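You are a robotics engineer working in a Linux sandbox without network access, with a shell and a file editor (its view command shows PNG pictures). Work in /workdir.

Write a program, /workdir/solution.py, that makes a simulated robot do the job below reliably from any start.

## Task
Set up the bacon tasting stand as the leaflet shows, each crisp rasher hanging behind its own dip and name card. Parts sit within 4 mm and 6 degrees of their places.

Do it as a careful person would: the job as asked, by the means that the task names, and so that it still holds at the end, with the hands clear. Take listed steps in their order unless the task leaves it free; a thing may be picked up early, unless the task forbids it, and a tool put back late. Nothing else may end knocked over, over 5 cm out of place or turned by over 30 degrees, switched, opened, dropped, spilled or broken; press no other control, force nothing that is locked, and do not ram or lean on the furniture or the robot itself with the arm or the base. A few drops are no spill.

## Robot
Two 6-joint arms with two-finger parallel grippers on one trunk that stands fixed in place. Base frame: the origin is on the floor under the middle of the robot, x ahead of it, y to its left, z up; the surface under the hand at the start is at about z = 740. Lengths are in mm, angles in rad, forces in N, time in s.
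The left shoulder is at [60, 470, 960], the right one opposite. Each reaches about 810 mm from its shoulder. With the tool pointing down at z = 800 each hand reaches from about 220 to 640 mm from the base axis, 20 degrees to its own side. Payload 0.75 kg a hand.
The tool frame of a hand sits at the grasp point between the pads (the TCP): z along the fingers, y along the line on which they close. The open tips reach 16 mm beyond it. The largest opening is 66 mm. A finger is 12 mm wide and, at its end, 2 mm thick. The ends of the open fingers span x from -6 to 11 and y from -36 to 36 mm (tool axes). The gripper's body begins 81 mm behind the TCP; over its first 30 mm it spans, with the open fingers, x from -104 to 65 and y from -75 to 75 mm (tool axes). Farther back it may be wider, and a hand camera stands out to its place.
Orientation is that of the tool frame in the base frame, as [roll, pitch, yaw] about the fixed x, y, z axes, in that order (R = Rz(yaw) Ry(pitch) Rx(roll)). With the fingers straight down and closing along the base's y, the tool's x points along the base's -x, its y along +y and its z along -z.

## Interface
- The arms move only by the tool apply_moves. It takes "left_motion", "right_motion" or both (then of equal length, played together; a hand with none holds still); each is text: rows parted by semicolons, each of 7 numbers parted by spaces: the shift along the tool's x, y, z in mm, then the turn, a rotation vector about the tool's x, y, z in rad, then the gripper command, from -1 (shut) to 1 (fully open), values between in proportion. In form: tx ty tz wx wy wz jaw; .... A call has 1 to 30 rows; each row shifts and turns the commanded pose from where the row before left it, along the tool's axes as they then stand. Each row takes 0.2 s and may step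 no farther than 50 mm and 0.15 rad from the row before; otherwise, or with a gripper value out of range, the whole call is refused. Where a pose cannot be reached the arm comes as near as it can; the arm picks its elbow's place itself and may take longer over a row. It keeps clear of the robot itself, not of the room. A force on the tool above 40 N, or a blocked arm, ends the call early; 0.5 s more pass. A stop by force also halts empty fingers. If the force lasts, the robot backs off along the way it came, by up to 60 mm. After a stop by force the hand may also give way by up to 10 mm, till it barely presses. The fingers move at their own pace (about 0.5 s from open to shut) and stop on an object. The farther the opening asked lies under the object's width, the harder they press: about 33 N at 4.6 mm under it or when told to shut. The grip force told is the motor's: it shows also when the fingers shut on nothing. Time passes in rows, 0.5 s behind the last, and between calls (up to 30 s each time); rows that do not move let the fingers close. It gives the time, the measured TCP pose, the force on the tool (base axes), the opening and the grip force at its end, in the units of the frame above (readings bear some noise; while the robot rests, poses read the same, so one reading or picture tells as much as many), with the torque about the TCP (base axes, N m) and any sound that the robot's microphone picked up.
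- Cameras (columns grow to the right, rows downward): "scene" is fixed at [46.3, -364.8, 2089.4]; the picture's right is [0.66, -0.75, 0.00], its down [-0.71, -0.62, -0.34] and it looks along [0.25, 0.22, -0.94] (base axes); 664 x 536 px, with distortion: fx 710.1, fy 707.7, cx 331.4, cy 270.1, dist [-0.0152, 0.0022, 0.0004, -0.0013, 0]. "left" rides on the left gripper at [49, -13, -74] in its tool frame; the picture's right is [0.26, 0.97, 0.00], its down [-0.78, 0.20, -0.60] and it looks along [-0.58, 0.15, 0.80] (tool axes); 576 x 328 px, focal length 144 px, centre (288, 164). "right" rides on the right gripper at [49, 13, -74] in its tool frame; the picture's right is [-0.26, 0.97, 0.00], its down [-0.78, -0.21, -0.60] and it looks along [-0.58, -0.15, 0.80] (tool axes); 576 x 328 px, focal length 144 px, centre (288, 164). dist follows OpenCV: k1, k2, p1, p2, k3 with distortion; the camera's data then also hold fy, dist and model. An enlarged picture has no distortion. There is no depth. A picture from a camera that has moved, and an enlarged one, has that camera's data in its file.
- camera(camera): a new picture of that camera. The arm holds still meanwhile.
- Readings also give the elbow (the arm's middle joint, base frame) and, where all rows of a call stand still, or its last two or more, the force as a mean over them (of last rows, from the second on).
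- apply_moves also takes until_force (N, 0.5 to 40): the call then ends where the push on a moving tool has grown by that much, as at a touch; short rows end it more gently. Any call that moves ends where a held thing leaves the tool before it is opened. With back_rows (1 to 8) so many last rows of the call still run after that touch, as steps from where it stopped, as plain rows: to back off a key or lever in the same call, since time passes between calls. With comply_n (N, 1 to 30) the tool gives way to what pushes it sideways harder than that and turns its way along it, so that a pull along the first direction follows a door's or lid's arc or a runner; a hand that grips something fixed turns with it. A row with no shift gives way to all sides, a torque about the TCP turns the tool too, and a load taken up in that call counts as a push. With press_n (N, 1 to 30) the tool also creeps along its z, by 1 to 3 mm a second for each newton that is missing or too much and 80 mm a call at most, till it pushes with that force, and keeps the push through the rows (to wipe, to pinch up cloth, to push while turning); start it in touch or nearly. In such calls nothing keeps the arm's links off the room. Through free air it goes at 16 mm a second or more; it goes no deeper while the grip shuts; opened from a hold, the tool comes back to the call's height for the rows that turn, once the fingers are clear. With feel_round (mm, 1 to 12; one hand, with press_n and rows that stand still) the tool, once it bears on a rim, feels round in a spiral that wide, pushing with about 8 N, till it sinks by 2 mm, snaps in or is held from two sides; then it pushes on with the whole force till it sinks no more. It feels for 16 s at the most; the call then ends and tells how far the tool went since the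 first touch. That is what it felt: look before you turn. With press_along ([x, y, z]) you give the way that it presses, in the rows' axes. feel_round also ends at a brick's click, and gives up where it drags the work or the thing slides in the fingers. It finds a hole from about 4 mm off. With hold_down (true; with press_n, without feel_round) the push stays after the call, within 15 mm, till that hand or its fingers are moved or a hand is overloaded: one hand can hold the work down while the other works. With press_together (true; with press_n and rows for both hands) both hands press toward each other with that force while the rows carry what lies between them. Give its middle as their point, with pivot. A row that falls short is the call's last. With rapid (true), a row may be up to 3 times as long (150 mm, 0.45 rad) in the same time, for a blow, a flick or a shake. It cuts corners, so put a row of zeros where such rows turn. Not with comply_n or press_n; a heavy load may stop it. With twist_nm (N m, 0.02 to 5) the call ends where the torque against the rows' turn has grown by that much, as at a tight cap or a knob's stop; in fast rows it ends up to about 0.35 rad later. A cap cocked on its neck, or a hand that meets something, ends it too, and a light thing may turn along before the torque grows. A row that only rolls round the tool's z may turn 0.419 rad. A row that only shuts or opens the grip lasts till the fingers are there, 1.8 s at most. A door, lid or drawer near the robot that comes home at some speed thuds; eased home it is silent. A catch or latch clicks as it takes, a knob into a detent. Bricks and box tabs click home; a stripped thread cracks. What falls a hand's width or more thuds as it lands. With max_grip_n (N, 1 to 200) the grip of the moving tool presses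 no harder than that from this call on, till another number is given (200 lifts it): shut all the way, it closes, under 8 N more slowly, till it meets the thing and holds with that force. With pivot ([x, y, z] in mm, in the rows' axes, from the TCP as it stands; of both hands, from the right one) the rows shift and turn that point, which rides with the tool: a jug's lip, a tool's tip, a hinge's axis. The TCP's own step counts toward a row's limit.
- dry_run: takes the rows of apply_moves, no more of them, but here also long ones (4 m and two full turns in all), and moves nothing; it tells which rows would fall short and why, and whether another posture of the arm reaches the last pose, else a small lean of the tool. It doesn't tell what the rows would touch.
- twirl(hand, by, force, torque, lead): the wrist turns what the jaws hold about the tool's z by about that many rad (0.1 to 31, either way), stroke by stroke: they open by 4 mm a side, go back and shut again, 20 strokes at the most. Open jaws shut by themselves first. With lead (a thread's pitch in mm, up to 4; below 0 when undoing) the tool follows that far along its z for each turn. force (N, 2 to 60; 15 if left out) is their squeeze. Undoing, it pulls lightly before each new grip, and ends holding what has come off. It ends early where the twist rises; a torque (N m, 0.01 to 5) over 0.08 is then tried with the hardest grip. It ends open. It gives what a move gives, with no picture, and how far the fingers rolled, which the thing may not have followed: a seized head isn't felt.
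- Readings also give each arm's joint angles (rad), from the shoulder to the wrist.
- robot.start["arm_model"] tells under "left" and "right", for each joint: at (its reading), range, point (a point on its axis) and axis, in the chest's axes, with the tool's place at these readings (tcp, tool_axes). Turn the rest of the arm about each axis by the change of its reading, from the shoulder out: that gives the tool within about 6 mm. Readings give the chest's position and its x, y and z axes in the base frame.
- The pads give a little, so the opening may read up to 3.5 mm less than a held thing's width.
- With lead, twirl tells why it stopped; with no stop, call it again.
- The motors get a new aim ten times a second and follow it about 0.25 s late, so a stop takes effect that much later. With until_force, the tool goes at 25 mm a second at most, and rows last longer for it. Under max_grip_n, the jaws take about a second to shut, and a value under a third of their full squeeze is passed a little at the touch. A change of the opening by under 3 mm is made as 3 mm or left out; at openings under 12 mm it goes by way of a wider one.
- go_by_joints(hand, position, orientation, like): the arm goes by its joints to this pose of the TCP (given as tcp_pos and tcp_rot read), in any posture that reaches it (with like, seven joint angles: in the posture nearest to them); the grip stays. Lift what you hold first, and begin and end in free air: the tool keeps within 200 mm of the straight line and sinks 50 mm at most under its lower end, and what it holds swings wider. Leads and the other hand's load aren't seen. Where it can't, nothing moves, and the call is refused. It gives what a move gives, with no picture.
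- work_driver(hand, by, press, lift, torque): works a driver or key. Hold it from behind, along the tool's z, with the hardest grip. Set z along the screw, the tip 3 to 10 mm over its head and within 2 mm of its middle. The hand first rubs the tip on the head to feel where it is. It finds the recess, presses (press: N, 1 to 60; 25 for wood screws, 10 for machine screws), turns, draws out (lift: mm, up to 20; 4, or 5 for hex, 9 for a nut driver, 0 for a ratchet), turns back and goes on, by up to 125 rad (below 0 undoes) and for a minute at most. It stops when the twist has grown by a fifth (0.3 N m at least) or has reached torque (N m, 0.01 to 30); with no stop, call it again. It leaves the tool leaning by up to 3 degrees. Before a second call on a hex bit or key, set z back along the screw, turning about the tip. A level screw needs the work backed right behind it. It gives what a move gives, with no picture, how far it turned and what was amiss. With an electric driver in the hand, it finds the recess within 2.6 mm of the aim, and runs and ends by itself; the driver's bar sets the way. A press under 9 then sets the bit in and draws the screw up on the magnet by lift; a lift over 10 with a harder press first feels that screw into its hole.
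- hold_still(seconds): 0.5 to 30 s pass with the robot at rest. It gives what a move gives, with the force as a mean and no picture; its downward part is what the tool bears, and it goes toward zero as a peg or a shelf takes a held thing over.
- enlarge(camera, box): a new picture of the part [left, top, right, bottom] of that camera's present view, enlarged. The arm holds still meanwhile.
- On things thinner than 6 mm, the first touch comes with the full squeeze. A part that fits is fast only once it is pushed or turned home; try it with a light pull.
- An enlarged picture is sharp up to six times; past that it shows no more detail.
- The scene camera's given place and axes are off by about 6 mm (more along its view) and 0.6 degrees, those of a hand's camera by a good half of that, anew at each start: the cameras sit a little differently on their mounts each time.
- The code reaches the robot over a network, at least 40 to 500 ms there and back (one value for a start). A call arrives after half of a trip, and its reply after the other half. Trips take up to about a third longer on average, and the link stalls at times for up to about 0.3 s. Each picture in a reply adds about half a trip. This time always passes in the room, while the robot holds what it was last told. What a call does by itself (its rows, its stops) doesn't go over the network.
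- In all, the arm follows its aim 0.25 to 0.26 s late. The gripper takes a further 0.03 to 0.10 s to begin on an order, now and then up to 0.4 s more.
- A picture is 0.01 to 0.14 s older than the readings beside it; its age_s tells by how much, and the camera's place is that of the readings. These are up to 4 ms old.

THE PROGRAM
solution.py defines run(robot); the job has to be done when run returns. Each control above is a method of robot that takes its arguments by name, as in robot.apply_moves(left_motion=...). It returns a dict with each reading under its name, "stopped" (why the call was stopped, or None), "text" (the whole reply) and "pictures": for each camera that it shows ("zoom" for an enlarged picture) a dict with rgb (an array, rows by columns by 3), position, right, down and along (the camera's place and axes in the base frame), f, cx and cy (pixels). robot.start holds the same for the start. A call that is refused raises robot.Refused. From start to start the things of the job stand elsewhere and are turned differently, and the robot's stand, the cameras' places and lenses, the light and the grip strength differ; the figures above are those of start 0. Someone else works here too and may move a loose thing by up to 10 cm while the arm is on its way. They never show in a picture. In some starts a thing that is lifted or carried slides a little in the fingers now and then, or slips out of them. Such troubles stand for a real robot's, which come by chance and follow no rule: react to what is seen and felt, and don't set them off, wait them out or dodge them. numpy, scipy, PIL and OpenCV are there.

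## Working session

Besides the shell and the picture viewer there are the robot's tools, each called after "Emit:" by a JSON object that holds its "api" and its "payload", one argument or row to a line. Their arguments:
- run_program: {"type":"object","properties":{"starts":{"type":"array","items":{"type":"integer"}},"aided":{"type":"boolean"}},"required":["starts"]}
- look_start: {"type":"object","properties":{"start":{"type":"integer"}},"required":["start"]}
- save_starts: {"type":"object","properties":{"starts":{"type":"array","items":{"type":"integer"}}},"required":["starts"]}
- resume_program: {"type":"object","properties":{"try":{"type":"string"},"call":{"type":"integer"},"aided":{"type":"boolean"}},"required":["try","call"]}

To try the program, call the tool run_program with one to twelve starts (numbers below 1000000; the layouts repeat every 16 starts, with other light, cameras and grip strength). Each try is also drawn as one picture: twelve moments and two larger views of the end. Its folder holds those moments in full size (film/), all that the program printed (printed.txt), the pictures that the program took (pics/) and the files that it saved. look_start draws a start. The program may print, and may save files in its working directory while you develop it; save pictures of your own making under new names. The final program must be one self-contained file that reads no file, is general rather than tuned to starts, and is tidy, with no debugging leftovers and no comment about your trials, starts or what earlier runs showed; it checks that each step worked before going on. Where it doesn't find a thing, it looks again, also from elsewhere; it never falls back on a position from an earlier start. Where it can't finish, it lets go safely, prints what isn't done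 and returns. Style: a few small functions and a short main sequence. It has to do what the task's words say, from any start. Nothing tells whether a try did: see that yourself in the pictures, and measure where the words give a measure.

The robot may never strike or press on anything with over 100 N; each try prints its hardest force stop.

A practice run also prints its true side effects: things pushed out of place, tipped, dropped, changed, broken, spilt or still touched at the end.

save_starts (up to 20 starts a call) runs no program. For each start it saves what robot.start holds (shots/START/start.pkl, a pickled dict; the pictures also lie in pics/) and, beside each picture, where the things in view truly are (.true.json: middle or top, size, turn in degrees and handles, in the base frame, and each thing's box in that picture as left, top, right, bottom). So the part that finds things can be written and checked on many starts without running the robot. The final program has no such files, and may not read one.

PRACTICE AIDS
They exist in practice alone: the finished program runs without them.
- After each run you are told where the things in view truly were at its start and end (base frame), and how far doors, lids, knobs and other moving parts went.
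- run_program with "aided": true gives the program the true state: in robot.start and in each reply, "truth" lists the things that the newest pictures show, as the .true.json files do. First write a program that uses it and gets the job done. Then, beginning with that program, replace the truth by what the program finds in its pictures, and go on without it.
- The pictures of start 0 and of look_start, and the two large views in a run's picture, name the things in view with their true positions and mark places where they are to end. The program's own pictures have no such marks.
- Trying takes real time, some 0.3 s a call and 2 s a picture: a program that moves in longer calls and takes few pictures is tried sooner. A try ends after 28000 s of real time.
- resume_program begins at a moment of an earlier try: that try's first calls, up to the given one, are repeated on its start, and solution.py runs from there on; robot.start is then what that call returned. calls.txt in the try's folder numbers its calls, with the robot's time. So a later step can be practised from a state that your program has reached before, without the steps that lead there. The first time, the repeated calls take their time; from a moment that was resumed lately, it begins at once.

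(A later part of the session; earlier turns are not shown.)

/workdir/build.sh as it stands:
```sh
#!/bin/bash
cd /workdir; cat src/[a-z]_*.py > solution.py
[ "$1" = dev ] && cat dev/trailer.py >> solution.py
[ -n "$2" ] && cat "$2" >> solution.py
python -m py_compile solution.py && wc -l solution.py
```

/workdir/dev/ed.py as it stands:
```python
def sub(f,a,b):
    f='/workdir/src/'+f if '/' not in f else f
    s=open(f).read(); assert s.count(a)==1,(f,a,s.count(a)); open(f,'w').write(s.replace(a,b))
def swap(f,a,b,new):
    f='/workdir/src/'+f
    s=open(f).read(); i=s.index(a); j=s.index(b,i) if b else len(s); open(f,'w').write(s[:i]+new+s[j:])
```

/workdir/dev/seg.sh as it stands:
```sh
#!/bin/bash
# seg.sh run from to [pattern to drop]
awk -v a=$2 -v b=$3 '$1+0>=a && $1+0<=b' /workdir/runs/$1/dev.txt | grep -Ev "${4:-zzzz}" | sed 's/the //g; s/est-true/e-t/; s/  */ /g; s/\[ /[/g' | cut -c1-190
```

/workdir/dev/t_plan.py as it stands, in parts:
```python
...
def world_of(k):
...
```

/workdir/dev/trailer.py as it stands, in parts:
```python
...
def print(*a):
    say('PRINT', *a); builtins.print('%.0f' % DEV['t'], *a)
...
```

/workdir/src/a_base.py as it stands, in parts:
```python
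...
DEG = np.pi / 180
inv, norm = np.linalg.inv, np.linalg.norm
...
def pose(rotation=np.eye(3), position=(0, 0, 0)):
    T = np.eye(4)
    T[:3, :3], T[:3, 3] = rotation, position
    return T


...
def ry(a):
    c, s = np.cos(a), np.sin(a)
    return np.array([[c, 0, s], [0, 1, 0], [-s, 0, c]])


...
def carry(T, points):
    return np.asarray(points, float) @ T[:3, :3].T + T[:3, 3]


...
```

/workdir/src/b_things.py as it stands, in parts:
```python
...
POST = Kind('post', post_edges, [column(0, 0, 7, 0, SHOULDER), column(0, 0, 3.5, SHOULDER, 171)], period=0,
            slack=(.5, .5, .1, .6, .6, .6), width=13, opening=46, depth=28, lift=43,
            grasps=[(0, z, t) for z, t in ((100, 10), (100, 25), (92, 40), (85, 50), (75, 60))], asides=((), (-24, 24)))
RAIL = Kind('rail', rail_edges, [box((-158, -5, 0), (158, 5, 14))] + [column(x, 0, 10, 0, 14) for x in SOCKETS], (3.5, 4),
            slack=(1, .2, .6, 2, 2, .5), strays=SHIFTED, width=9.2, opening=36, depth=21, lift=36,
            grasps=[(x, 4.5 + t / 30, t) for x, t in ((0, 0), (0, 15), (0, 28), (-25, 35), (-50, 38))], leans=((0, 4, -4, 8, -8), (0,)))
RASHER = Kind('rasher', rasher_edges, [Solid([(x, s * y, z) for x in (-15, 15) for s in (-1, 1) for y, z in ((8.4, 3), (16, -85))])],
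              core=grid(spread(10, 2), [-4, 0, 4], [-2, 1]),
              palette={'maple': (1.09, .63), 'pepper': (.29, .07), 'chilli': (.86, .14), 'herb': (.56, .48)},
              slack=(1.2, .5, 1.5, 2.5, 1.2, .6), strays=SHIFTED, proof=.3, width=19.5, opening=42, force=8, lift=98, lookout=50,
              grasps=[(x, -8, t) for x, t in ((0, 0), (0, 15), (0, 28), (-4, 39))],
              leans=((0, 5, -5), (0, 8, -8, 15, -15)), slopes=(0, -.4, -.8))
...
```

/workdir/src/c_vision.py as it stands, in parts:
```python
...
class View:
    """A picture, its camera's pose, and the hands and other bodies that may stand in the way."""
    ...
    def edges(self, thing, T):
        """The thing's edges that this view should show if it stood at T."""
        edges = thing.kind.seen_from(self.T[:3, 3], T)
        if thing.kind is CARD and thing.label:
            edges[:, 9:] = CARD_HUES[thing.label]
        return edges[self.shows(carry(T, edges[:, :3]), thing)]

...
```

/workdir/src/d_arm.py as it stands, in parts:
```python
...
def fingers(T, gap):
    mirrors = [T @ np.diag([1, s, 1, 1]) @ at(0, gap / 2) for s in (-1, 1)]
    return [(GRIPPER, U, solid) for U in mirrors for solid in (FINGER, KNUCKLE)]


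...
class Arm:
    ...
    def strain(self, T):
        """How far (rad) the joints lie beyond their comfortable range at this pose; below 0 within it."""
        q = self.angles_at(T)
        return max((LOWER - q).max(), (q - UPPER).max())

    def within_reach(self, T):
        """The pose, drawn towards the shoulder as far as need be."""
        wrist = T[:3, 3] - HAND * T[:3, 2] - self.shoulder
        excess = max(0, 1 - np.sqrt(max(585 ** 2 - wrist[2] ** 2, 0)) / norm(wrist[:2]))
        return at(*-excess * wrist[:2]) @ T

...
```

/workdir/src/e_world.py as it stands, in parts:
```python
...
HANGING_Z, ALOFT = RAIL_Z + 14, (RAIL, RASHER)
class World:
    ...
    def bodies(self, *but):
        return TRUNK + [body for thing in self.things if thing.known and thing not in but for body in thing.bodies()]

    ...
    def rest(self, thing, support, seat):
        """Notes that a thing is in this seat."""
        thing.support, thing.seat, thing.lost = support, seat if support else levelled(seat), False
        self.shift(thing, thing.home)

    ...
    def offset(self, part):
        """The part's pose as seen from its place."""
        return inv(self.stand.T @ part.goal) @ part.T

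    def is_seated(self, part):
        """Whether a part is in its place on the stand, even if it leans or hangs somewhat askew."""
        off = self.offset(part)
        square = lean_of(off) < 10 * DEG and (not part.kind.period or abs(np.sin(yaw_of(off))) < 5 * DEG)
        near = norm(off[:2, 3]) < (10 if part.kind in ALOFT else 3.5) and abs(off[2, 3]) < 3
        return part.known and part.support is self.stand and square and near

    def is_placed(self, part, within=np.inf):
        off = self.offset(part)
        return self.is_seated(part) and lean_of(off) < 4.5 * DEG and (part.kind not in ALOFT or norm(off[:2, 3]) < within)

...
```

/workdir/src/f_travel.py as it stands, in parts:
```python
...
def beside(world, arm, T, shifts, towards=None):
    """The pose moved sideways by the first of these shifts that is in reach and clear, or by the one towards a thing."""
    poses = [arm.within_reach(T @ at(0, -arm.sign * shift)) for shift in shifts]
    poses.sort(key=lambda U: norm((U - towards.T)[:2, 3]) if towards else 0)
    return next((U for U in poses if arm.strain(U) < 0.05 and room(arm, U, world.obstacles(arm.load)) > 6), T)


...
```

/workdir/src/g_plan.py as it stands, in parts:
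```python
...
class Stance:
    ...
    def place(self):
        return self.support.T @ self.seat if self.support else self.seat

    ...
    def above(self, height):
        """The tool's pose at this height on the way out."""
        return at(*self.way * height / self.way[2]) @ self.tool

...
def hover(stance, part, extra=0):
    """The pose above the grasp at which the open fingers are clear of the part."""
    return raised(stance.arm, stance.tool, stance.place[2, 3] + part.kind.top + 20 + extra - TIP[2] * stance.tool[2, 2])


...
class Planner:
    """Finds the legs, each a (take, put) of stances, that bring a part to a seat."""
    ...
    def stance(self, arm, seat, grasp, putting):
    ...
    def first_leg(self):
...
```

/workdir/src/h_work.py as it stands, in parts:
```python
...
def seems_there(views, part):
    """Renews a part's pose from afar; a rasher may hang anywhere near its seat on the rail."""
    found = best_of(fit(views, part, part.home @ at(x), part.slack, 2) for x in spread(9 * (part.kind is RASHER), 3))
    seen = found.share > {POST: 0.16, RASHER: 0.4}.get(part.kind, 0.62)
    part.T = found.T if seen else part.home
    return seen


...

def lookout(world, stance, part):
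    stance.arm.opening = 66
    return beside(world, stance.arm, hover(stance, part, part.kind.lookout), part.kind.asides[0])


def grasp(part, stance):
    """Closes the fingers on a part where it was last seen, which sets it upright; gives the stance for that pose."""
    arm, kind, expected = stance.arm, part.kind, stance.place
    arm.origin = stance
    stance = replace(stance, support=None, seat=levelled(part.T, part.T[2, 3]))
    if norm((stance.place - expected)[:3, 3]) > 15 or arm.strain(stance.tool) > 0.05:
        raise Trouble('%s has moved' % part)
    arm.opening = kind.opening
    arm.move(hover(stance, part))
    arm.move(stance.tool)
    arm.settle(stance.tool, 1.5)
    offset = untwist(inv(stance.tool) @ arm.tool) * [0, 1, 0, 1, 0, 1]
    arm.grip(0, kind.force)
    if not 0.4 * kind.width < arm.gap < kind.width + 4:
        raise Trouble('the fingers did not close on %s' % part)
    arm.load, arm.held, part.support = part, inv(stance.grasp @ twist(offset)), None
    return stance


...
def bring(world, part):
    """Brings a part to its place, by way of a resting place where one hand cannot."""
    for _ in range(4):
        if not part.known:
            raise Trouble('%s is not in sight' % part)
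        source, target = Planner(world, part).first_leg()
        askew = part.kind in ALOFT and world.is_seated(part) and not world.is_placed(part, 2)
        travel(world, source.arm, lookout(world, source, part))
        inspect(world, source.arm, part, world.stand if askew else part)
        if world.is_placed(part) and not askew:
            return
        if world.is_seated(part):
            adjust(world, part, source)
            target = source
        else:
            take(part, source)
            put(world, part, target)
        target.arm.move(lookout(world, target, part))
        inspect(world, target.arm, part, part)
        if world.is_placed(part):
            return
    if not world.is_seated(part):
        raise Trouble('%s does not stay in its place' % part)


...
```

```bash
cd /workdir/dev; for r in 8 0 2; do echo == $r; awk '/REVIEW/{p=1;print substr($0,1,150);next} /^      the/{if(p&&($0~/rasher|rail/))print;next} {p=0}' ../runs/030_start$r/dev.txt | tail -22; done; ./seg.sh 030_start0 753 860 'move z' | grep -v "fit .* cup"
```

```text
== 8
 750.2 #308 REVIEW v025_review amiss [] stand [ 0.  -0.1 -0. ] 
1227.2 #508 REVIEW v048_review amiss [] stand [ 0.9  1.  -0.1] 
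1361.3 #560 REVIEW v055_review amiss [] stand [ 0.9  1.  -0.1] 
1428.5 #590 REVIEW v059_review amiss ['the rail'] stand [ 0.9  1.  -0.1] 
      the rail off [0. 0. 0.] lean 0.0 true [ 0.7 -0.5  0. ]/0
1453.2 #598 REVIEW v061_review amiss ['the rail'] stand [ 0.9  1.  -0.1] 
      the rail off [0. 0. 0.] lean 0.0 true [ 0.7 -0.5  0. ]/0
1477.8 #606 REVIEW v063_review amiss ['the rail'] stand [ 0.9  1.  -0.1] 
      the rail off [0. 0. 0.] lean 0.0 true [ 0.7 -0.5  0. ]/0
1727.6 #707 REVIEW v077_review amiss ['the rail', 'the maple rasher', 'the pepper rasher', 'the chilli rasher', 'the herb rasher'] stand [ 0.9  1.  -0
      the rail off [0. 0. 0.] lean 0.0 true [-0.3 -0.3  0. ]/0 
      the maple rasher off [-2.7 -0.1 -0.1] lean 0.3 true [-3.3  0.2  0. ]/0 
      the pepper rasher off [-3.   0.7 -0. ] lean 0.4 true [-2.5  0.5  0. ]/0 
      the chilli rasher off [-3.3 -0.   0.3] lean 1.4 true [-2.  -0.1  0. ]/0 
      the herb rasher off [-5.4 -0.8  0.2] lean 0.3 true [-4.6 -0.9  0. ]/0
1870.2 #781 REVIEW v087_review amiss [] stand [ 0.9  1.  -0.1] 
      the rail off [ 0.  0. -0.] lean 0.9 true [ 0.7 -0.5  0. ]/0 
      the maple rasher off [-0.2 -0.8 -0. ] lean 0.3 true [-1.5 -1.2  0. ]/0 
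      the pepper rasher off [ 0.3 -0.2  0.1] lean 0.3 true [ 0.2 -1.2  0. ]/0 
      the chilli rasher off [ 0.8 -0.4  0.4] lean 1.4 true [ 1.9 -1.1  0. ]/0 
      the herb rasher off [ 0.1 -0.8  0.1] lean 0.3 true [ 0.5 -1.3  0. ]/0
== 0
 526.6 #220 REVIEW v017_review amiss [] stand [ 0.1 -0.   0. ] 
 753.2 #318 REVIEW v030_review amiss ['the pepper card'] stand [-0.1  0.  -0. ] 
 855.7 #356 REVIEW v037_review amiss [] stand [ 0.  -0.1  0. ] 
1054.2 #438 REVIEW v047_review amiss [] stand [ 0. -0.  0.] 
1123.5 #468 REVIEW v051_review amiss [] stand [ 0. -0. -0.] 
      the rail off [0. 0. 0.] lean 1.6 true [-0.9  1.2  0. ]/0
1345.2 #564 REVIEW v064_review amiss ['the pepper rasher'] stand [ 0.  -0.1 -0. ] 
      the rail off [0. 0. 0.] lean 0.9 true [-0.3  0.2  0. ]/0 
      the maple rasher off [-0.2 -0.1 -0.3] lean 1.6 true [ 0.3 -0.9  0. ]/0 
      the pepper rasher off [ 2.4  1.  -0.1] lean 1.0 true [1.6 0.  0. ]/0 
      the chilli rasher off [2.  1.2 0.1] lean 1.2 true [0.9 1.1 0. ]/0 
      the herb rasher off [ 2.3  0.1 -0.2] lean 0.2 true [2.1 0.  0. ]/0
1397.3 #585 REVIEW v067_review amiss [] stand [ 0.  -0.1 -0. ] 
      the rail off [0. 0. 0.] lean 0.9 true [-0.1  0.2  0. ]/0 
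      the maple rasher off [-0.2 -0.1 -0.3] lean 1.6 true [ 0.5 -0.6  0. ]/0 
      the pepper rasher off [-0.3  1.1 -0. ] lean 0.6 true [-0.2  0.3  0. ]/0 
      the chilli rasher off [2.  1.2 0.1] lean 1.3 true [1.1 1.  0. ]/0 
      the herb rasher off [ 2.3  0.1 -0.2] lean 0.1 true [ 2.2 -0.3  0. ]/0
== 2
 564.6 #229 REVIEW v018_review amiss [] stand [ 0.  0. -0.] 
 869.4 #352 REVIEW v034_review amiss [] stand [ 0. -0. -0.] 
1078.6 #434 REVIEW v044_review amiss [] stand [ 0.  -0.  -0.1] 
1147.0 #462 REVIEW v048_review amiss [] stand [ 0.  -0.  -0.1] 
      the rail off [-0. -0.  0.] lean 1.4 true [0.1 1.2 0. ]/0
1476.6 #589 REVIEW v065_review amiss ['the maple rasher'] stand [ 0.  -0.  -0.1] 
      the rail off [-0.  0.  0.] lean 1.0 true [0.  0.2 0. ]/0 
      the maple rasher off [5.4 0.4 0.2] lean 1.6 true [5.7 0.3 0. ]/0 
      the pepper rasher off [ 1.4 -0.   0. ] lean 0.9 true [1.9 0.2 0. ]/0 
      the chilli rasher off [0.7 0.3 0.2] lean 1.6 true [ 0.1 -0.1  0. ]/0 
      the herb rasher off [0.3 0.5 0. ] lean 0.3 true [0.4 0.5 0. ]/0
1580.0 #633 REVIEW v071_review amiss [] stand [ 0.  -0.  -0.1] 
      the rail off [0. 0. 0.] lean 1.0 true [0.  0.2 0. ]/0 
      the maple rasher off [1.1 0.8 0. ] lean 1.2 true [1.7 0.7 0. ]/0 
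      the pepper rasher off [ 1.4  0.  -0. ] lean 1.3 true [1.9 0.2 0. ]/0 
      the chilli rasher off [0.6 0.3 0.2] lean 1.6 true [ 0.1 -0.1  0. ]/0 
      the herb rasher off [ 0.2  0.6 -0. ] lean 0.3 true [0.4 0.5 0. ]/0
 753.2 #318 fit stand 0.98 [-0.1 0. -0. ] [0. -0. 0.]
 753.2 #318 fit maple card 0.85 [0.3 0.5 0.1] [-0.1 0. -0.1]
 753.2 #318 fit pepper card 0.72 [0.3 0.3 0.1] [8.2 -0.1 1. ]
 753.2 #318 fit chilli card 0.86 [0.4 0.1 0.1] [0.2 0. 0.3]
 753.2 #318 fit herb card 0.90 [-1.2 -0.1 0.1] [-0. -0.2 0.1]
 753.2 #318 REVIEW v030_review amiss ['pepper card'] stand [-0.1 0. -0. ] 
 767.4 #322 fit stand 0.80 [-0.1 0.2 -0.4] [0.1 -0. -0.1]
 767.4 #322 fit pepper card 0.31 [0.3 0.4 0.9] [1.4 -0.9 3.7]
 767.4 #322 inspect pepper card v031_inspect_pepper_card e-t [10.2 0.5 -0.4] yaw 0.7 tilt 7 off [-0. -0. 0.] lean 0.0
 767.4 #322 PRINT pepper card is not where it was
 781.3 #328 SURVEY v032_survey lost [] 
 796.2 #332 fit stand 0.79 [-0.5 0.1 -0.7] [0.1 -0.1 0. ]
 796.2 #332 fit stand 0.39 [1.5 -1.7 3.8] [0. 0.3 -0.2]
 796.2 #332 fit pepper card 0.43 [0.8 1.1 1.2] [6.6 -0.4 2.7]
 796.2 #332 inspect pepper card v033_inspect_pepper_card e-t [10.1 1.2 -0.7] yaw 0.8 tilt 7 off [0. 0. -0.] lean 0.0
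 796.2 #332 PRINT pepper card is not where it was
 810.4 #338 SURVEY v034_survey lost [] 
 825.2 #342 fit stand 0.79 [-0.3 0. -0.4] [0.1 -0.1 0. ]
 825.2 #342 fit stand 0.47 [0. -0.7 3.9] [-0.2 0.3 -1.1]
 825.2 #342 fit pepper card 0.56 [1.6 0.7 0.8] [6.8 -0.1 2.3]
 825.2 #342 inspect pepper card v035_inspect_pepper_card e-t [7. -2.6 -1.2] yaw 0.3 tilt 7 off [2.9 -0.2 -0.5] lean 8.4
 825.2 #342 ADJUST pepper card off [2.9 -0.2 -0.5] lean 8.4
 841.4 #352 fit stand 0.78 [-0.4 0.1 -0.4] [0.1 -0.1 -0. ]
 841.4 #352 fit stand 0.54 [1.3 -3.4 4.2] [0.7 -0. 0.7]
 841.4 #352 fit pepper card 0.79 [0.3 -0.3 -0.4] [1.1 0.2 -1.3]
 841.4 #352 inspect pepper card v036_inspect_pepper_card e-t [6.4 -0.5 -0.9] yaw -0.5 tilt 0 off [0.3 -0.3 -0.4] lean 1.1
 855.7 #356 fit stand 0.98 [0. -0.1 0. ] [0. -0. 0.]
 855.7 #356 fit maple card 0.86 [0.3 0.4 0.1] [-0.2 0. -0.1]
 855.7 #356 fit pepper card 0.88 [-1. -0.1 0.1] [0.4 -0. -0.2]
 855.7 #356 fit chilli card 0.86 [0.4 0.2 0.1] [0.3 -0. 0.3]
 855.7 #356 fit herb card 0.92 [-1.2 -0. 0.1] [-0. -0.2 0.2]
 855.7 #356 REVIEW v037_review amiss [] stand [0. -0.1 0. ] 
```

```bash
cd /workdir/dev; cat > t_vis.py <<'E'
from t_plan import *
def count(w,arm,T,gap,thing,U,near=None):
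    v=View(arm.lens,T@arm.mount,fingers(T,gap),w.bodies());E=v.edges(thing,U)
    if near is not None and len(E):E=E[norm(carry(U,E[:,:3])-near,axis=1)<60]
    return len(E)
for k in map(int,sys.argv[1:]):
    w=world_of(k)
    for step in w.steps:
        queue=sorted(step,key=lambda p:-norm(w.offset(p)[:2,3]));fails=0
        while queue and fails<6:
            p=queue.pop(0)
            try:
                for leg in range(3):
                    a,b=Planner(w,p).first_leg();arm=a.arm
                    T=lookout(w,a,p);s1=a.support and count(w,arm,T,66,a.support,a.support.T);n1=count(w,arm,T,66,p,p.T);st1=arm.strain(T)
                    arm.load,arm.held,p.support=p,inv(a.grasp),None;arm.opening=0;arm.gap=p.kind.width
                    G=beside(w,arm,b.above(p.kind.lift),p.kind.asides[1],b.support if p.kind is POST else None);p.T=G@arm.held
                    s2=b.support and count(w,arm,G,arm.gap,b.support,b.support.T);s2n=b.support and count(w,arm,G,arm.gap,b.support,b.support.T,b.place[:3,3]);n2=count(w,arm,G,arm.gap,p,p.T)
                    arm.load=None;w.rest(p,b.support,b.seat)
                    T=lookout(w,b,p);s3=b.support and count(w,arm,T,66,b.support,b.support.T);n3=count(w,arm,T,66,p,p.T)
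                    low=min(x for x in (s1,s2,s3) if x is not None)<60 or min(n1,n2,n3)<20 or (s2n is not None and s2n<15 and p.kind not in ALOFT)
                    if low or p.kind is POST:print(k,p,arm.side[0],'tilt',round(np.arccos(-a.grasp[2,2])/DEG),'take',s1,n1,'aim',s2,s2n,n2,'after',s3,n3,'strain %.2f %.2f'%(st1,arm.strain(T)),'LOW'*low,flush=True)
                    if w.is_placed(p):break
            except Trouble as e:queue.append(p);fails+=1
E
(python t_vis.py 0 1 2 3 4 5 6 7 > ../tmp/v1.txt 2>&1 &  python t_vis.py 8 9 10 11 12 13 14 15 > ../tmp/v2.txt 2>&1; wait); cat ../tmp/v1.txt ../tmp/v2.txt
```

```text
Traceback (most recent call last):
  File "/workdir/dev/t_vis.py", line 21, in <module>
    low=min(x for x in (s1,s2,s3) if x is not None)<60 or min(n1,n2,n3)<20 or (s2n is not None and s2n<15 and p.kind not in ALOFT)
        ~~~^^^^^^^^^^^^^^^^^^^^^^^^^^^^^^^^^^^^^^^^
ValueError: min() iterable argument is empty
Traceback (most recent call last):
  File "/workdir/dev/t_vis.py", line 21, in <module>
    low=min(x for x in (s1,s2,s3) if x is not None)<60 or min(n1,n2,n3)<20 or (s2n is not None and s2n<15 and p.kind not in ALOFT)
        ~~~^^^^^^^^^^^^^^^^^^^^^^^^^^^^^^^^^^^^^^^^
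ValueError: min() iterable argument is empty
```

```bash
cd /workdir/dev; sed -i 's/for x in (s1,s2,s3) if/for x in (s1,s2,s3,999) if/' t_vis.py
(python t_vis.py 0 1 2 3 4 5 6 7 > ../tmp/v1.txt 2>&1 &  python t_vis.py 8 9 10 11 12 13 14 15 > ../tmp/v2.txt 2>&1; wait); cat ../tmp/v1.txt ../tmp/v2.txt
```

```text
0 the maple cup l tilt 0 take None 73 aim 131 13 80 after 147 71 strain -0.60 -0.30 LOW
0 the second post r tilt 40 take 27 64 aim 71 65 68 after 6 64 strain -0.31 -0.51 LOW
0 the first post l tilt 10 take 79 52 aim 159 72 75 after 156 52 strain -0.62 -0.56 
0 the rail r tilt 15 take None 154 aim 51 0 35 after 77 145 strain -0.41 -0.48 LOW
0 the maple rasher r tilt 28 take 58 51 aim 48 0 47 after 31 47 strain -0.32 -0.22 LOW
0 the pepper rasher r tilt 15 take 146 51 aim 80 0 47 after 58 48 strain -0.36 -0.22 LOW
0 the chilli rasher r tilt 15 take 58 51 aim 73 0 47 after 109 51 strain -0.64 -0.48 LOW
1 the herb cup r tilt 0 take None 73 aim 132 14 78 after 158 71 strain -0.55 -0.53 LOW
1 the second post r tilt 25 take 74 66 aim 223 68 77 after 193 62 strain -0.22 -0.53 
1 the first post l tilt 25 take 52 64 aim 209 68 85 after 177 62 strain -0.57 -0.38 LOW
1 the maple rasher r tilt 39 take 47 48 aim 50 0 48 after 25 47 strain -0.23 -0.22 LOW
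1 the pepper rasher r tilt 39 take 97 50 aim 34 0 48 after 39 49 strain -0.18 -0.27 LOW
1 the chilli rasher r tilt 28 take 44 51 aim 71 0 48 after 83 50 strain -0.53 -0.43 LOW
2 the maple cup l tilt 0 take None 72 aim 136 14 82 after 151 71 strain -0.59 -0.25 LOW
2 the second post r tilt 40 take 43 73 aim 71 65 77 after 8 65 strain -0.22 -0.51 LOW
2 the first post l tilt 10 take 82 52 aim 171 72 84 after 160 52 strain -0.72 -0.45 
2 the rail r tilt 15 take None 154 aim 54 0 39 after 80 147 strain -0.37 -0.22 LOW
2 the maple rasher r tilt 28 take 59 50 aim 70 0 48 after 40 47 strain -0.36 -0.22 LOW
2 the chilli rasher r tilt 28 take 43 50 aim 71 0 48 after 86 51 strain -0.44 -0.45 LOW
3 the herb cup r tilt 0 take None 73 aim 133 14 80 after 163 71 strain -0.35 -0.54 LOW
3 the herb card r tilt 40 take 59 67 aim 178 58 51 after 268 67 strain -0.29 -0.21 LOW
3 the second post r tilt 40 take 30 65 aim 71 65 75 after 8 65 strain -0.39 -0.61 LOW
3 the first post l tilt 10 take 82 52 aim 171 72 85 after 160 52 strain -0.73 -0.23 
3 the maple rasher r tilt 15 take 75 51 aim 62 0 47 after 55 50 strain -0.70 -0.22 LOW
4 the second post r tilt 25 take 65 64 aim 189 60 81 after 197 62 strain -0.44 -0.53 
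4 the first post l tilt 10 take 79 52 aim 140 54 85 after 160 60 strain -0.74 -0.22 
4 the rail r tilt 0 take None 159 aim 54 0 38 after 128 150 strain -0.55 -0.51 LOW
5 the second post r tilt 25 take 80 64 aim 223 68 79 after 193 62 strain -0.32 -0.56 
5 the first post l tilt 10 take 82 52 aim 169 72 86 after 160 52 strain -0.73 -0.34 
5 the maple rasher r tilt 39 take 47 49 aim 50 0 48 after 26 47 strain -0.21 -0.22 LOW
5 the pepper rasher r tilt 39 take 98 50 aim 34 0 48 after 39 49 strain -0.17 -0.22 LOW
5 the chilli rasher r tilt 28 take 43 51 aim 71 0 48 after 84 50 strain -0.36 -0.33 LOW
6 the herb card r tilt 35 take 58 67 aim 165 56 54 after 269 67 strain -0.29 -0.33 LOW
6 the second post r tilt 10 take 74 52 aim 207 67 73 after 200 52 strain -0.73 -0.78 
6 the first post r tilt 10 take 55 52 aim 93 69 73 after 87 58 strain -0.48 -0.22 LOW
6 the rail r tilt 0 take None 157 aim 50 0 35 after 124 148 strain -0.34 -0.69 LOW
6 the maple rasher r tilt 15 take 74 51 aim 50 0 46 after 54 51 strain -0.72 -0.29 LOW
7 the second post r tilt 40 take 24 64 aim 215 64 76 after 174 64 strain -0.45 -0.49 LOW
7 the first post l tilt 10 take 75 52 aim 140 56 75 after 147 60 strain -0.74 -0.22 
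7 the rail r tilt 15 take None 154 aim 51 0 38 after 113 145 strain -0.32 -0.26 LOW
7 the maple rasher r tilt 28 take 58 51 aim 44 0 47 after 44 47 strain -0.47 -0.22 LOW
7 the pepper rasher r tilt 28 take 109 51 aim 55 0 47 after 51 49 strain -0.34 -0.22 LOW
7 the chilli rasher r tilt 15 take 58 51 aim 74 0 47 after 109 51 strain -0.39 -0.27 LOW
8 the maple card l tilt 40 take 57 67 aim 105 49 50 after 206 67 strain -0.43 -0.23 LOW
8 the first post l tilt 10 take 74 52 aim 72 53 76 after 203 60 strain -0.76 -0.22 
8 the first post r tilt 10 take 151 52 aim 139 66 75 after 148 52 strain -0.24 -0.85 
8 the second post r tilt 25 take 70 64 aim 144 66 79 after 134 62 strain -0.43 -0.64 
8 the rail r tilt 0 take None 157 aim 58 0 37 after 148 148 strain -0.44 -0.61 LOW
9 the herb card l tilt 0 take 59 68 aim 138 44 53 after 268 68 strain -0.52 -0.34 LOW
9 the second post r tilt 40 take 30 65 aim 215 64 73 after 176 65 strain -0.44 -0.44 LOW
9 the first post l tilt 25 take 74 64 aim 188 60 81 after 192 62 strain -0.58 -0.53 
9 the rail r tilt 0 take None 159 aim 54 0 37 after 89 153 strain -0.60 -0.22 LOW
9 the maple rasher r tilt 28 take 61 50 aim 41 0 48 after 32 47 strain -0.36 -0.22 LOW
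9 the pepper rasher r tilt 15 take 148 51 aim 80 0 46 after 58 48 strain -0.56 -0.22 LOW
9 the chilli rasher r tilt 15 take 58 51 aim 77 0 46 after 109 51 strain -0.72 -0.52 LOW
10 the second post r tilt 50 take 7 59 aim 193 58 62 after 143 59 strain -0.28 -0.46 LOW
10 the first post l tilt 10 take 81 52 aim 159 72 75 after 159 56 strain -0.74 -0.22 
10 the maple rasher r tilt 39 take 48 50 aim 31 0 48 after 26 46 strain -0.23 -0.22 LOW
10 the pepper rasher r tilt 39 take 96 50 aim 47 0 48 after 36 47 strain -0.17 -0.22 LOW
10 the chilli rasher r tilt 28 take 43 51 aim 77 0 47 after 77 49 strain -0.56 -0.22 LOW
11 the second post r tilt 25 take 69 64 aim 172 62 79 after 146 62 strain -0.28 -0.60 
11 the first post l tilt 25 take 37 64 aim 186 60 81 after 187 62 strain -0.82 -0.51 LOW
11 the rail r tilt 0 take None 159 aim 54 0 37 after 127 150 strain -0.20 -0.67 LOW
11 the maple rasher r tilt 28 take 60 51 aim 51 0 48 after 34 50 strain -0.46 -0.56 LOW
12 the second post r tilt 10 take 71 52 aim 217 67 74 after 202 52 strain -0.90 -0.81 
12 the first post r tilt 10 take 56 52 aim 96 68 74 after 89 60 strain -0.77 -0.22 LOW
12 the rail r tilt 0 take None 159 aim 54 0 36 after 126 150 strain -0.27 -0.64 LOW
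12 the maple rasher r tilt 15 take 75 51 aim 61 0 46 after 53 51 strain -0.61 -0.22 LOW
13 the second post l tilt 10 take 74 52 aim 159 72 75 after 159 56 strain -0.75 -0.22 
13 the second post r tilt 40 take 6 64 aim 71 65 68 after 6 64 strain -0.41 -0.47 LOW
13 the first post l tilt 10 take 72 52 aim 159 72 75 after 159 56 strain -0.80 -0.22 
13 the rail r tilt 15 take None 154 aim 51 0 35 after 77 145 strain -0.26 -0.43 LOW
13 the maple rasher r tilt 39 take 47 48 aim 38 0 48 after 20 49 strain -0.25 -0.22 LOW
13 the chilli rasher r tilt 15 take 56 49 aim 73 0 47 after 110 51 strain -0.57 -0.43 LOW
13 the pepper rasher r tilt 28 take 139 48 aim 50 0 47 after 54 51 strain -0.43 -0.34 LOW
14 the second post l tilt 25 take 45 64 aim 180 60 79 after 173 62 strain -0.52 -0.41 LOW
14 the second post r tilt 25 take 59 62 aim 177 60 79 after 172 62 strain -0.39 -0.57 LOW
14 the first post r tilt 25 take 66 64 aim 77 67 79 after 59 62 strain -0.53 -0.39 LOW
14 the rail r tilt 0 take None 157 aim 50 0 36 after 124 148 strain -0.47 -0.52 LOW
14 the maple rasher r tilt 28 take 58 51 aim 48 0 47 after 33 51 strain -0.45 -0.34 LOW
14 the chilli rasher r tilt 15 take 58 51 aim 73 0 47 after 110 51 strain -0.57 -0.69 LOW
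15 the second post r tilt 10 take 65 52 aim 120 68 75 after 109 52 strain -0.35 -0.79 
15 the first post r tilt 10 take 79 52 aim 105 67 75 after 102 52 strain -0.65 -0.26 
15 the rail r tilt 0 take None 157 aim 50 0 36 after 124 148 strain -0.40 -0.57 LOW
15 the maple rasher r tilt 15 take 74 51 aim 50 0 47 after 55 51 strain -0.72 -0.22 LOW
```

```bash
cd /workdir/dev; python - <<'E'
from ed import *
swap('h_work.py','def lookout(','def grasp(','''def lookout(world, stance, part):
    """A pose over the seat for a good look; the hand is tilted back till it also sees enough of the support."""
    arm, support = stance.arm, stance.support
    arm.opening = 66
    for pitch in (0, 12, 24, 36):
        T = arm.within_reach(hover(stance, part, part.kind.lookout) @ pose(ry(pitch * DEG)))
        if not support or len(View(arm.lens, T @ arm.mount, fingers(T, 66), world.bodies()).edges(support, support.T)) > 40:
            break
    return beside(world, arm, T, part.kind.asides[0])


''')
sub('h_work.py',"askew = part.kind in ALOFT and world.is_seated(part) and not world.is_placed(part, 2)","askew = world.is_seated(part) and not world.is_placed(part, 2)")
sub('h_work.py',"{POST: 0.16, RASHER: 0.4}","{POST: 0.16, RAIL: 0.4, RASHER: 0.4}")
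E
sed -i "s/low=min.*/low=min(x for x in (s1,s2,s3,999) if x is not None)<42 or min(n1,n2,n3)<20;p1,p2=[round(np.arccos(np.clip(U[:3,2]@s.tool[:3,2],-1,1))\/DEG) for U,s in ((T1,a),(T,b))]/; s/if low or p.kind is POST:print(k,p,/if low or p1 or p2:print(k,p,p1,p2,/; s/T=lookout(w,a,p);/T=T1=lookout(w,a,p);/" t_vis.py
(python t_vis.py 0 1 2 3 4 5 6 7 > ../tmp/v1.txt 2>&1 &  python t_vis.py 8 9 10 11 12 13 14 15 > ../tmp/v2.txt 2>&1; wait); cat ../tmp/v1.txt ../tmp/v2.txt; grep -h "fit the rail" ../runs/0[23]*/dev.txt | awk '{print $6}' | sort | uniq -c | head -30 | tr '\n' ' '
```

```text
0 the second post 12 12 r tilt 40 take 72 74 aim 71 65 68 after 57 64 strain -0.22 -0.63 
0 the maple rasher 0 12 r tilt 28 take 58 51 aim 48 0 47 after 94 46 strain -0.32 -0.22 
1 the maple rasher 0 12 r tilt 39 take 47 48 aim 50 0 48 after 82 46 strain -0.23 -0.22 
1 the pepper rasher 0 12 r tilt 39 take 97 50 aim 34 0 48 after 52 47 strain -0.18 -0.22 LOW
2 the second post 0 12 r tilt 40 take 43 73 aim 71 65 77 after 57 66 strain -0.22 -0.65 
2 the maple rasher 0 12 r tilt 28 take 59 50 aim 70 0 48 after 87 46 strain -0.36 -0.22 
3 the second post 12 12 r tilt 40 take 72 72 aim 71 65 75 after 57 66 strain -0.22 -0.65 
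5 the maple rasher 0 12 r tilt 39 take 47 49 aim 50 0 48 after 74 46 strain -0.21 -0.22 
5 the pepper rasher 0 12 r tilt 39 take 98 50 aim 34 0 48 after 53 47 strain -0.17 -0.22 LOW
7 the second post 12 0 r tilt 40 take 70 70 aim 215 64 76 after 174 64 strain -0.22 -0.49 
9 the second post 12 0 r tilt 40 take 73 70 aim 215 64 73 after 176 65 strain -0.22 -0.44 
9 the maple rasher 0 12 r tilt 28 take 61 50 aim 41 0 48 after 95 46 strain -0.36 -0.22 LOW
10 the second post 12 0 r tilt 50 take 56 76 aim 193 58 62 after 143 59 strain -0.22 -0.46 
10 the maple rasher 0 12 r tilt 39 take 48 50 aim 31 0 48 after 74 46 strain -0.23 -0.22 LOW
10 the pepper rasher 0 12 r tilt 39 take 96 50 aim 47 0 48 after 98 46 strain -0.17 -0.22 
11 the first post 24 0 l tilt 25 take 44 50 aim 186 60 81 after 187 62 strain -0.89 -0.51 
11 the maple rasher 0 12 r tilt 28 take 60 51 aim 51 0 48 after 56 51 strain -0.46 -0.27 
13 the second post 12 12 r tilt 40 take 62 72 aim 71 65 68 after 56 64 strain -0.22 -0.61 
13 the maple rasher 0 24 r tilt 39 take 47 48 aim 38 0 48 after 101 46 strain -0.25 -0.22 LOW
14 the maple rasher 0 12 r tilt 28 take 58 51 aim 48 0 47 after 45 48 strain -0.45 -0.22 
      1 0.04       1 0.05       1 0.07       1 0.17       2 0.28       5 0.37       1 0.38       2 0.39       3 0.40       1 0.41       1 0.42       2 0.43       3 0.44       1 0.46       3 0.47       2 0.48       1 0.49       3 0.50       4 0.51       1 0.54       3 0.55       2 0.56       1 0.57       1 0.58       2 0.59       3 0.60       7 0.61       1 0.62       2 0.63       7 0.64 
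```

```bash
cd /workdir/dev; grep "fit the rail" ../runs/0[23]*/dev.txt | awk '$7<0.56' | cut -c9-120 | tail -42
```

```text
022_start13/dev.txt: 624.9 #272      fit the rail 0.48 [ 0.1  0.  -0.5] [ 1.4  0.5 -0.8]
022_start13/dev.txt: 697.0 #306      fit the rail 0.37 [-0.4 -1.7 -0.3] [-0.  -0.2 -0.2]
022_start13/dev.txt: 700.8 #309      fit the rail 0.42 [ 0.1 -0.6  2.3] [-4.7 -0.7  0.7]
022_start13/dev.txt: 700.8 #309      fit the rail 0.37 [-0.4 -0.4 -0.9] [ 0.3 -0.5 -1. ]
022_start13/dev.txt: 758.9 #327      fit the rail 0.41 [-0. -2. -0.] [ 0.  -0.   0.6]
022_start13/dev.txt: 775.0 #336      fit the rail 0.50 [-0.2 -0.2 -1.4] [ 0.4  1.4 -0.3]
022_start13/dev.txt: 805.7 #348      fit the rail 0.43 [4.3 1.7 0.1] [ 0.   0.5 -0. ]
022_start13/dev.txt: 805.7 #348      fit the rail 0.49 [0.7 1.6 0.1] [ 0.3 -0.1  0.7]
022_start13/dev.txt: 823.7 #358      fit the rail 0.39 [-1.  -0.8  0. ] [-0.3  0.1  0.5]
022_start13/dev.txt: 823.7 #358      fit the rail 0.46 [-0.8 -0.6  0.3] [-0.2  0.1  1.3]
022_start13/dev.txt: 848.9 #368      fit the rail 0.37 [-0.6 -0.7  0.1] [ 0.3 -0.7  0.4]
022_start13/dev.txt: 864.2 #375      fit the rail 0.50 [-1.2 -0.4  0.6] [-2.4  0.7  0.4]
022_start13/dev.txt: 864.2 #375      fit the rail 0.47 [-0.3  0.5  0.2] [-0.7  0.1  0.4]
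022_start13/dev.txt: 878.8 #383      fit the rail 0.28 [ 0.1 -0.3 -0.2] [ 0.2 -0.2  0.1]
022_start13/dev.txt: 878.8 #383      fit the rail 0.51 [-0.4 -0.4  0.3] [-1.  -0.4  0.8]
022_start2/dev.txt: 539.5 #221      fit the rail 0.40 [-1.1 -0.2 -0.3] [ 2.1 -0.3  1.2]
022_start2/dev.txt: 592.4 #241      fit the rail 0.55 [-1.4  0.7  0.3] [-2.8 -0.8  0.2]
022_start2/dev.txt: 610.8 #250      fit the rail 0.40 [-0.8  1.   0.2] [-0.8 -0.4  0.1]
022_start2/dev.txt: 616.7 #253      fit the rail 0.39 [1.5 1.8 0.4] [-0.4 -1.6  0.2]
022_start2/dev.txt: 655.2 #272      fit the rail 0.43 [ 1.5 -0.1 -0.6] [-1.   1.5  0.3]
022_start2/dev.txt: 655.2 #272      fit the rail 0.40 [2.2 0.6 0.1] [ 0.1 -0.5 -1.1]
022_start2/dev.txt: 718.5 #289      fit the rail 0.55 [-0.1  1.9  0.4] [-1.7 -0.3  0.2]
022_start2/dev.txt: 740.3 #300      fit the rail 0.37 [0.8 0.7 0.1] [-0.2  0.2 -0.3]
022_start2/dev.txt: 746.4 #303      fit the rail 0.50 [ 0.8 -0.4 -0.5] [-0.2  0.1  0.3]
022_start2/dev.txt: 746.4 #303      fit the rail 0.51 [0.1 0.1 0.1] [-0.9 -0.1 -0.3]
022_start2/dev.txt: 763.2 #310      fit the rail 0.44 [ 0.1 -3.7 -0.3] [ 0.5 -0.3  1.9]
022_start2/dev.txt: 763.2 #310      fit the rail 0.44 [ 0.  -0.9 -0. ] [ 0.  -0.3  1.2]
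022_start2/dev.txt: 766.9 #313      fit the rail 0.51 [ 0.1 -3.5 -0.3] [ 0.6 -0.3  1.6]
022_start2/dev.txt: 766.9 #313      fit the rail 0.04 [0.  0.6 0. ] [ 0.  -0.1  0.3]
022_start2/dev.txt: 782.5 #321      fit the rail 0.44 [-0.7  1.2  0.3] [ 0.8 -0.2  0.4]
022_start5/dev.txt: 745.0 #304      fit the rail 0.17 [-1.7 -0.6 -0.2] [ 2.3 -1.9 -0.7]
022_start5/dev.txt: 745.0 #304      fit the rail 0.47 [ 3.1  0.9 -0.1] [ 1.   2.1 -2.9]
022_start5/dev.txt: 804.7 #321      fit the rail 0.07 [-0.  -1.1  0. ] [ 0.  -0.  -1.8]
022_start5/dev.txt: 804.7 #321      fit the rail 0.05 [ 0.   0.6 -0. ] [-0.  0.  0.]
022_start5/dev.txt: 896.1 #354      fit the rail 0.48 [0.4 1.7 0.4] [-2.6 -0.3  1. ]
022_start5/dev.txt: 896.1 #354      fit the rail 0.51 [-0.2  1.4  0.7] [-2.8 -0.7 -0.8]
022_start5/dev.txt: 920.9 #366      fit the rail 0.47 [-0.5  0.7  3. ] [-6.3 -0.9  0.8]
022_start5/dev.txt: 920.9 #366      fit the rail 0.38 [-0.6 -0.7 -0. ] [1.3 0.2 0.2]
022_start5/dev.txt: 927.9 #369      fit the rail 0.54 [ 1.5 -0.1  1.2] [-3.4 -0.   0.1]
022_start5/dev.txt: 927.9 #369      fit the rail 0.28 [ 0.1 -0.3 -1.7] [ 0.9 -0.3  2.2]
022_start5/dev.txt: 951.1 #379      fit the rail 0.55 [-0.3 -0.7 -1.3] [ 5.2  1.7 -2.7]
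022_start5/dev.txt: 975.6 #391      fit the rail 0.37 [ 0.5 -0.1 -1.1] [ 1.3 -0.2  1.2]
```

```bash
cd /workdir; ./build.sh dev; cd dev; ./seg.sh 030_start10 300 480 'move z|fit '
```

```text
1614 solution.py
 306.6 #131 inspect herb cup v006_inspect_herb_cup e-t [1.1 -1.9 0.4] yaw 0.0 tilt 0 off [-160.3 0.6 0.7] lean 0.3
 306.6 #131 TAKE herb cup right corner 0 tilt 10 lean 0 slope 0.0 cost 0.8 at [475.6 -31.2 747.8] on stand cpu 88
 315.8 #136 REPLY stopped in row 6 (right hand): held thing left tool; commanded pose is now measured one ['stopped in row 6 (right hand): held thing left tool; commanded pose is now measure
 315.8 #136 PRINT right arm was stopped: stopped in row 6 (right hand): held thing left tool; commanded pose is now measured one
 332.5 #144 SURVEY v007_survey lost [] 
 347.2 #148 inspect chilli cup v008_inspect_chilli_cup e-t [1.3 -1.7 1.2] yaw 0.0 tilt 0 off [-393.6 97.9 -6.8] lean 0.2
 347.2 #148 TAKE chilli cup left corner 0 tilt 43 lean 0 slope 0.0 cost 1.8 at [563.1 286.2 740. ] on None cpu 92
 358.2 #154 PUT chilli cup left corner 0 tilt 43 lean 0 slope 0.0 cost 3.2 at [479. -110.6 748. ] on stand
 368.9 #158 hold gap 45.1 e-t [1.1 -1.3 0.8] yaw 0.0 tilt 0
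 368.9 #158 aim e-t [0.9 -0.7 0.8] yaw 0.3 tilt 0 v009_aim_chilli_cup
 379.1 #163 insert True 0 (array([0.3, -1.1, 1.6]), 'gap', 45.1)
 386.1 #169 inspect chilli cup v010_inspect_chilli_cup e-t [1.4 -1.5 0.9] yaw 0.0 tilt 0 off [1.1 1. 0.4] lean 0.2
 394.6 #173 inspect maple cup v011_inspect_maple_cup e-t [1.4 -1.3 1.2] yaw 0.0 tilt 0 off [-268.8 -8.8 -8. ] lean 0.1
 394.6 #173 TAKE maple cup left corner 0 tilt 10 lean 0 slope 0.0 cost 0.4 at [453.4 317.6 740. ] on None cpu 93
 402.7 #177 PUT maple cup left corner 0 tilt 10 lean 0 slope 0.0 cost 0.4 at [472.4 49.4 748.8] on stand
 409.7 #180 hold gap 44.9 e-t [0.9 -2.2 1.2] yaw 0.0 tilt 0
 409.7 #180 aim e-t [1.3 -1.8 0.1] yaw 0.1 tilt 0 v012_aim_maple_cup
 419.8 #185 insert False 0 (array([0.9, -1.5, 11.6]), 'gap', 44.9)
 424.3 #189 hold gap 44.9 e-t [1.6 -1.8 1.4] yaw 0.0 tilt 0
 424.3 #189 aim e-t [1.3 -1.5 0.2] yaw 0.1 tilt 0 v013_aim_maple_cup
 433.0 #193 insert True 1.5 (array([-0.6, 0.2, 1. ]), 'gap', 44.9)
 439.8 #199 inspect maple cup v014_inspect_maple_cup e-t [1.2 -1.6 1. ] yaw 0.0 tilt 0 off [-0.2 0.6 1. ] lean 0.1
 439.8 #199 PRINT no hand can bring pepper cup to its place
 456.9 #206 SURVEY v015_survey lost [] 
 473.2 #211 inspect herb cup v016_inspect_herb_cup e-t [1.4 -1.9 0.4] yaw 0.0 tilt 0 off [-159.3 0. 0.6] lean 0.3
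 473.2 #211 TAKE herb cup right corner 0 tilt 10 lean 0 slope 0.0 cost 0.8 at [475.5 -31.1 747.8] on stand cpu 99
```

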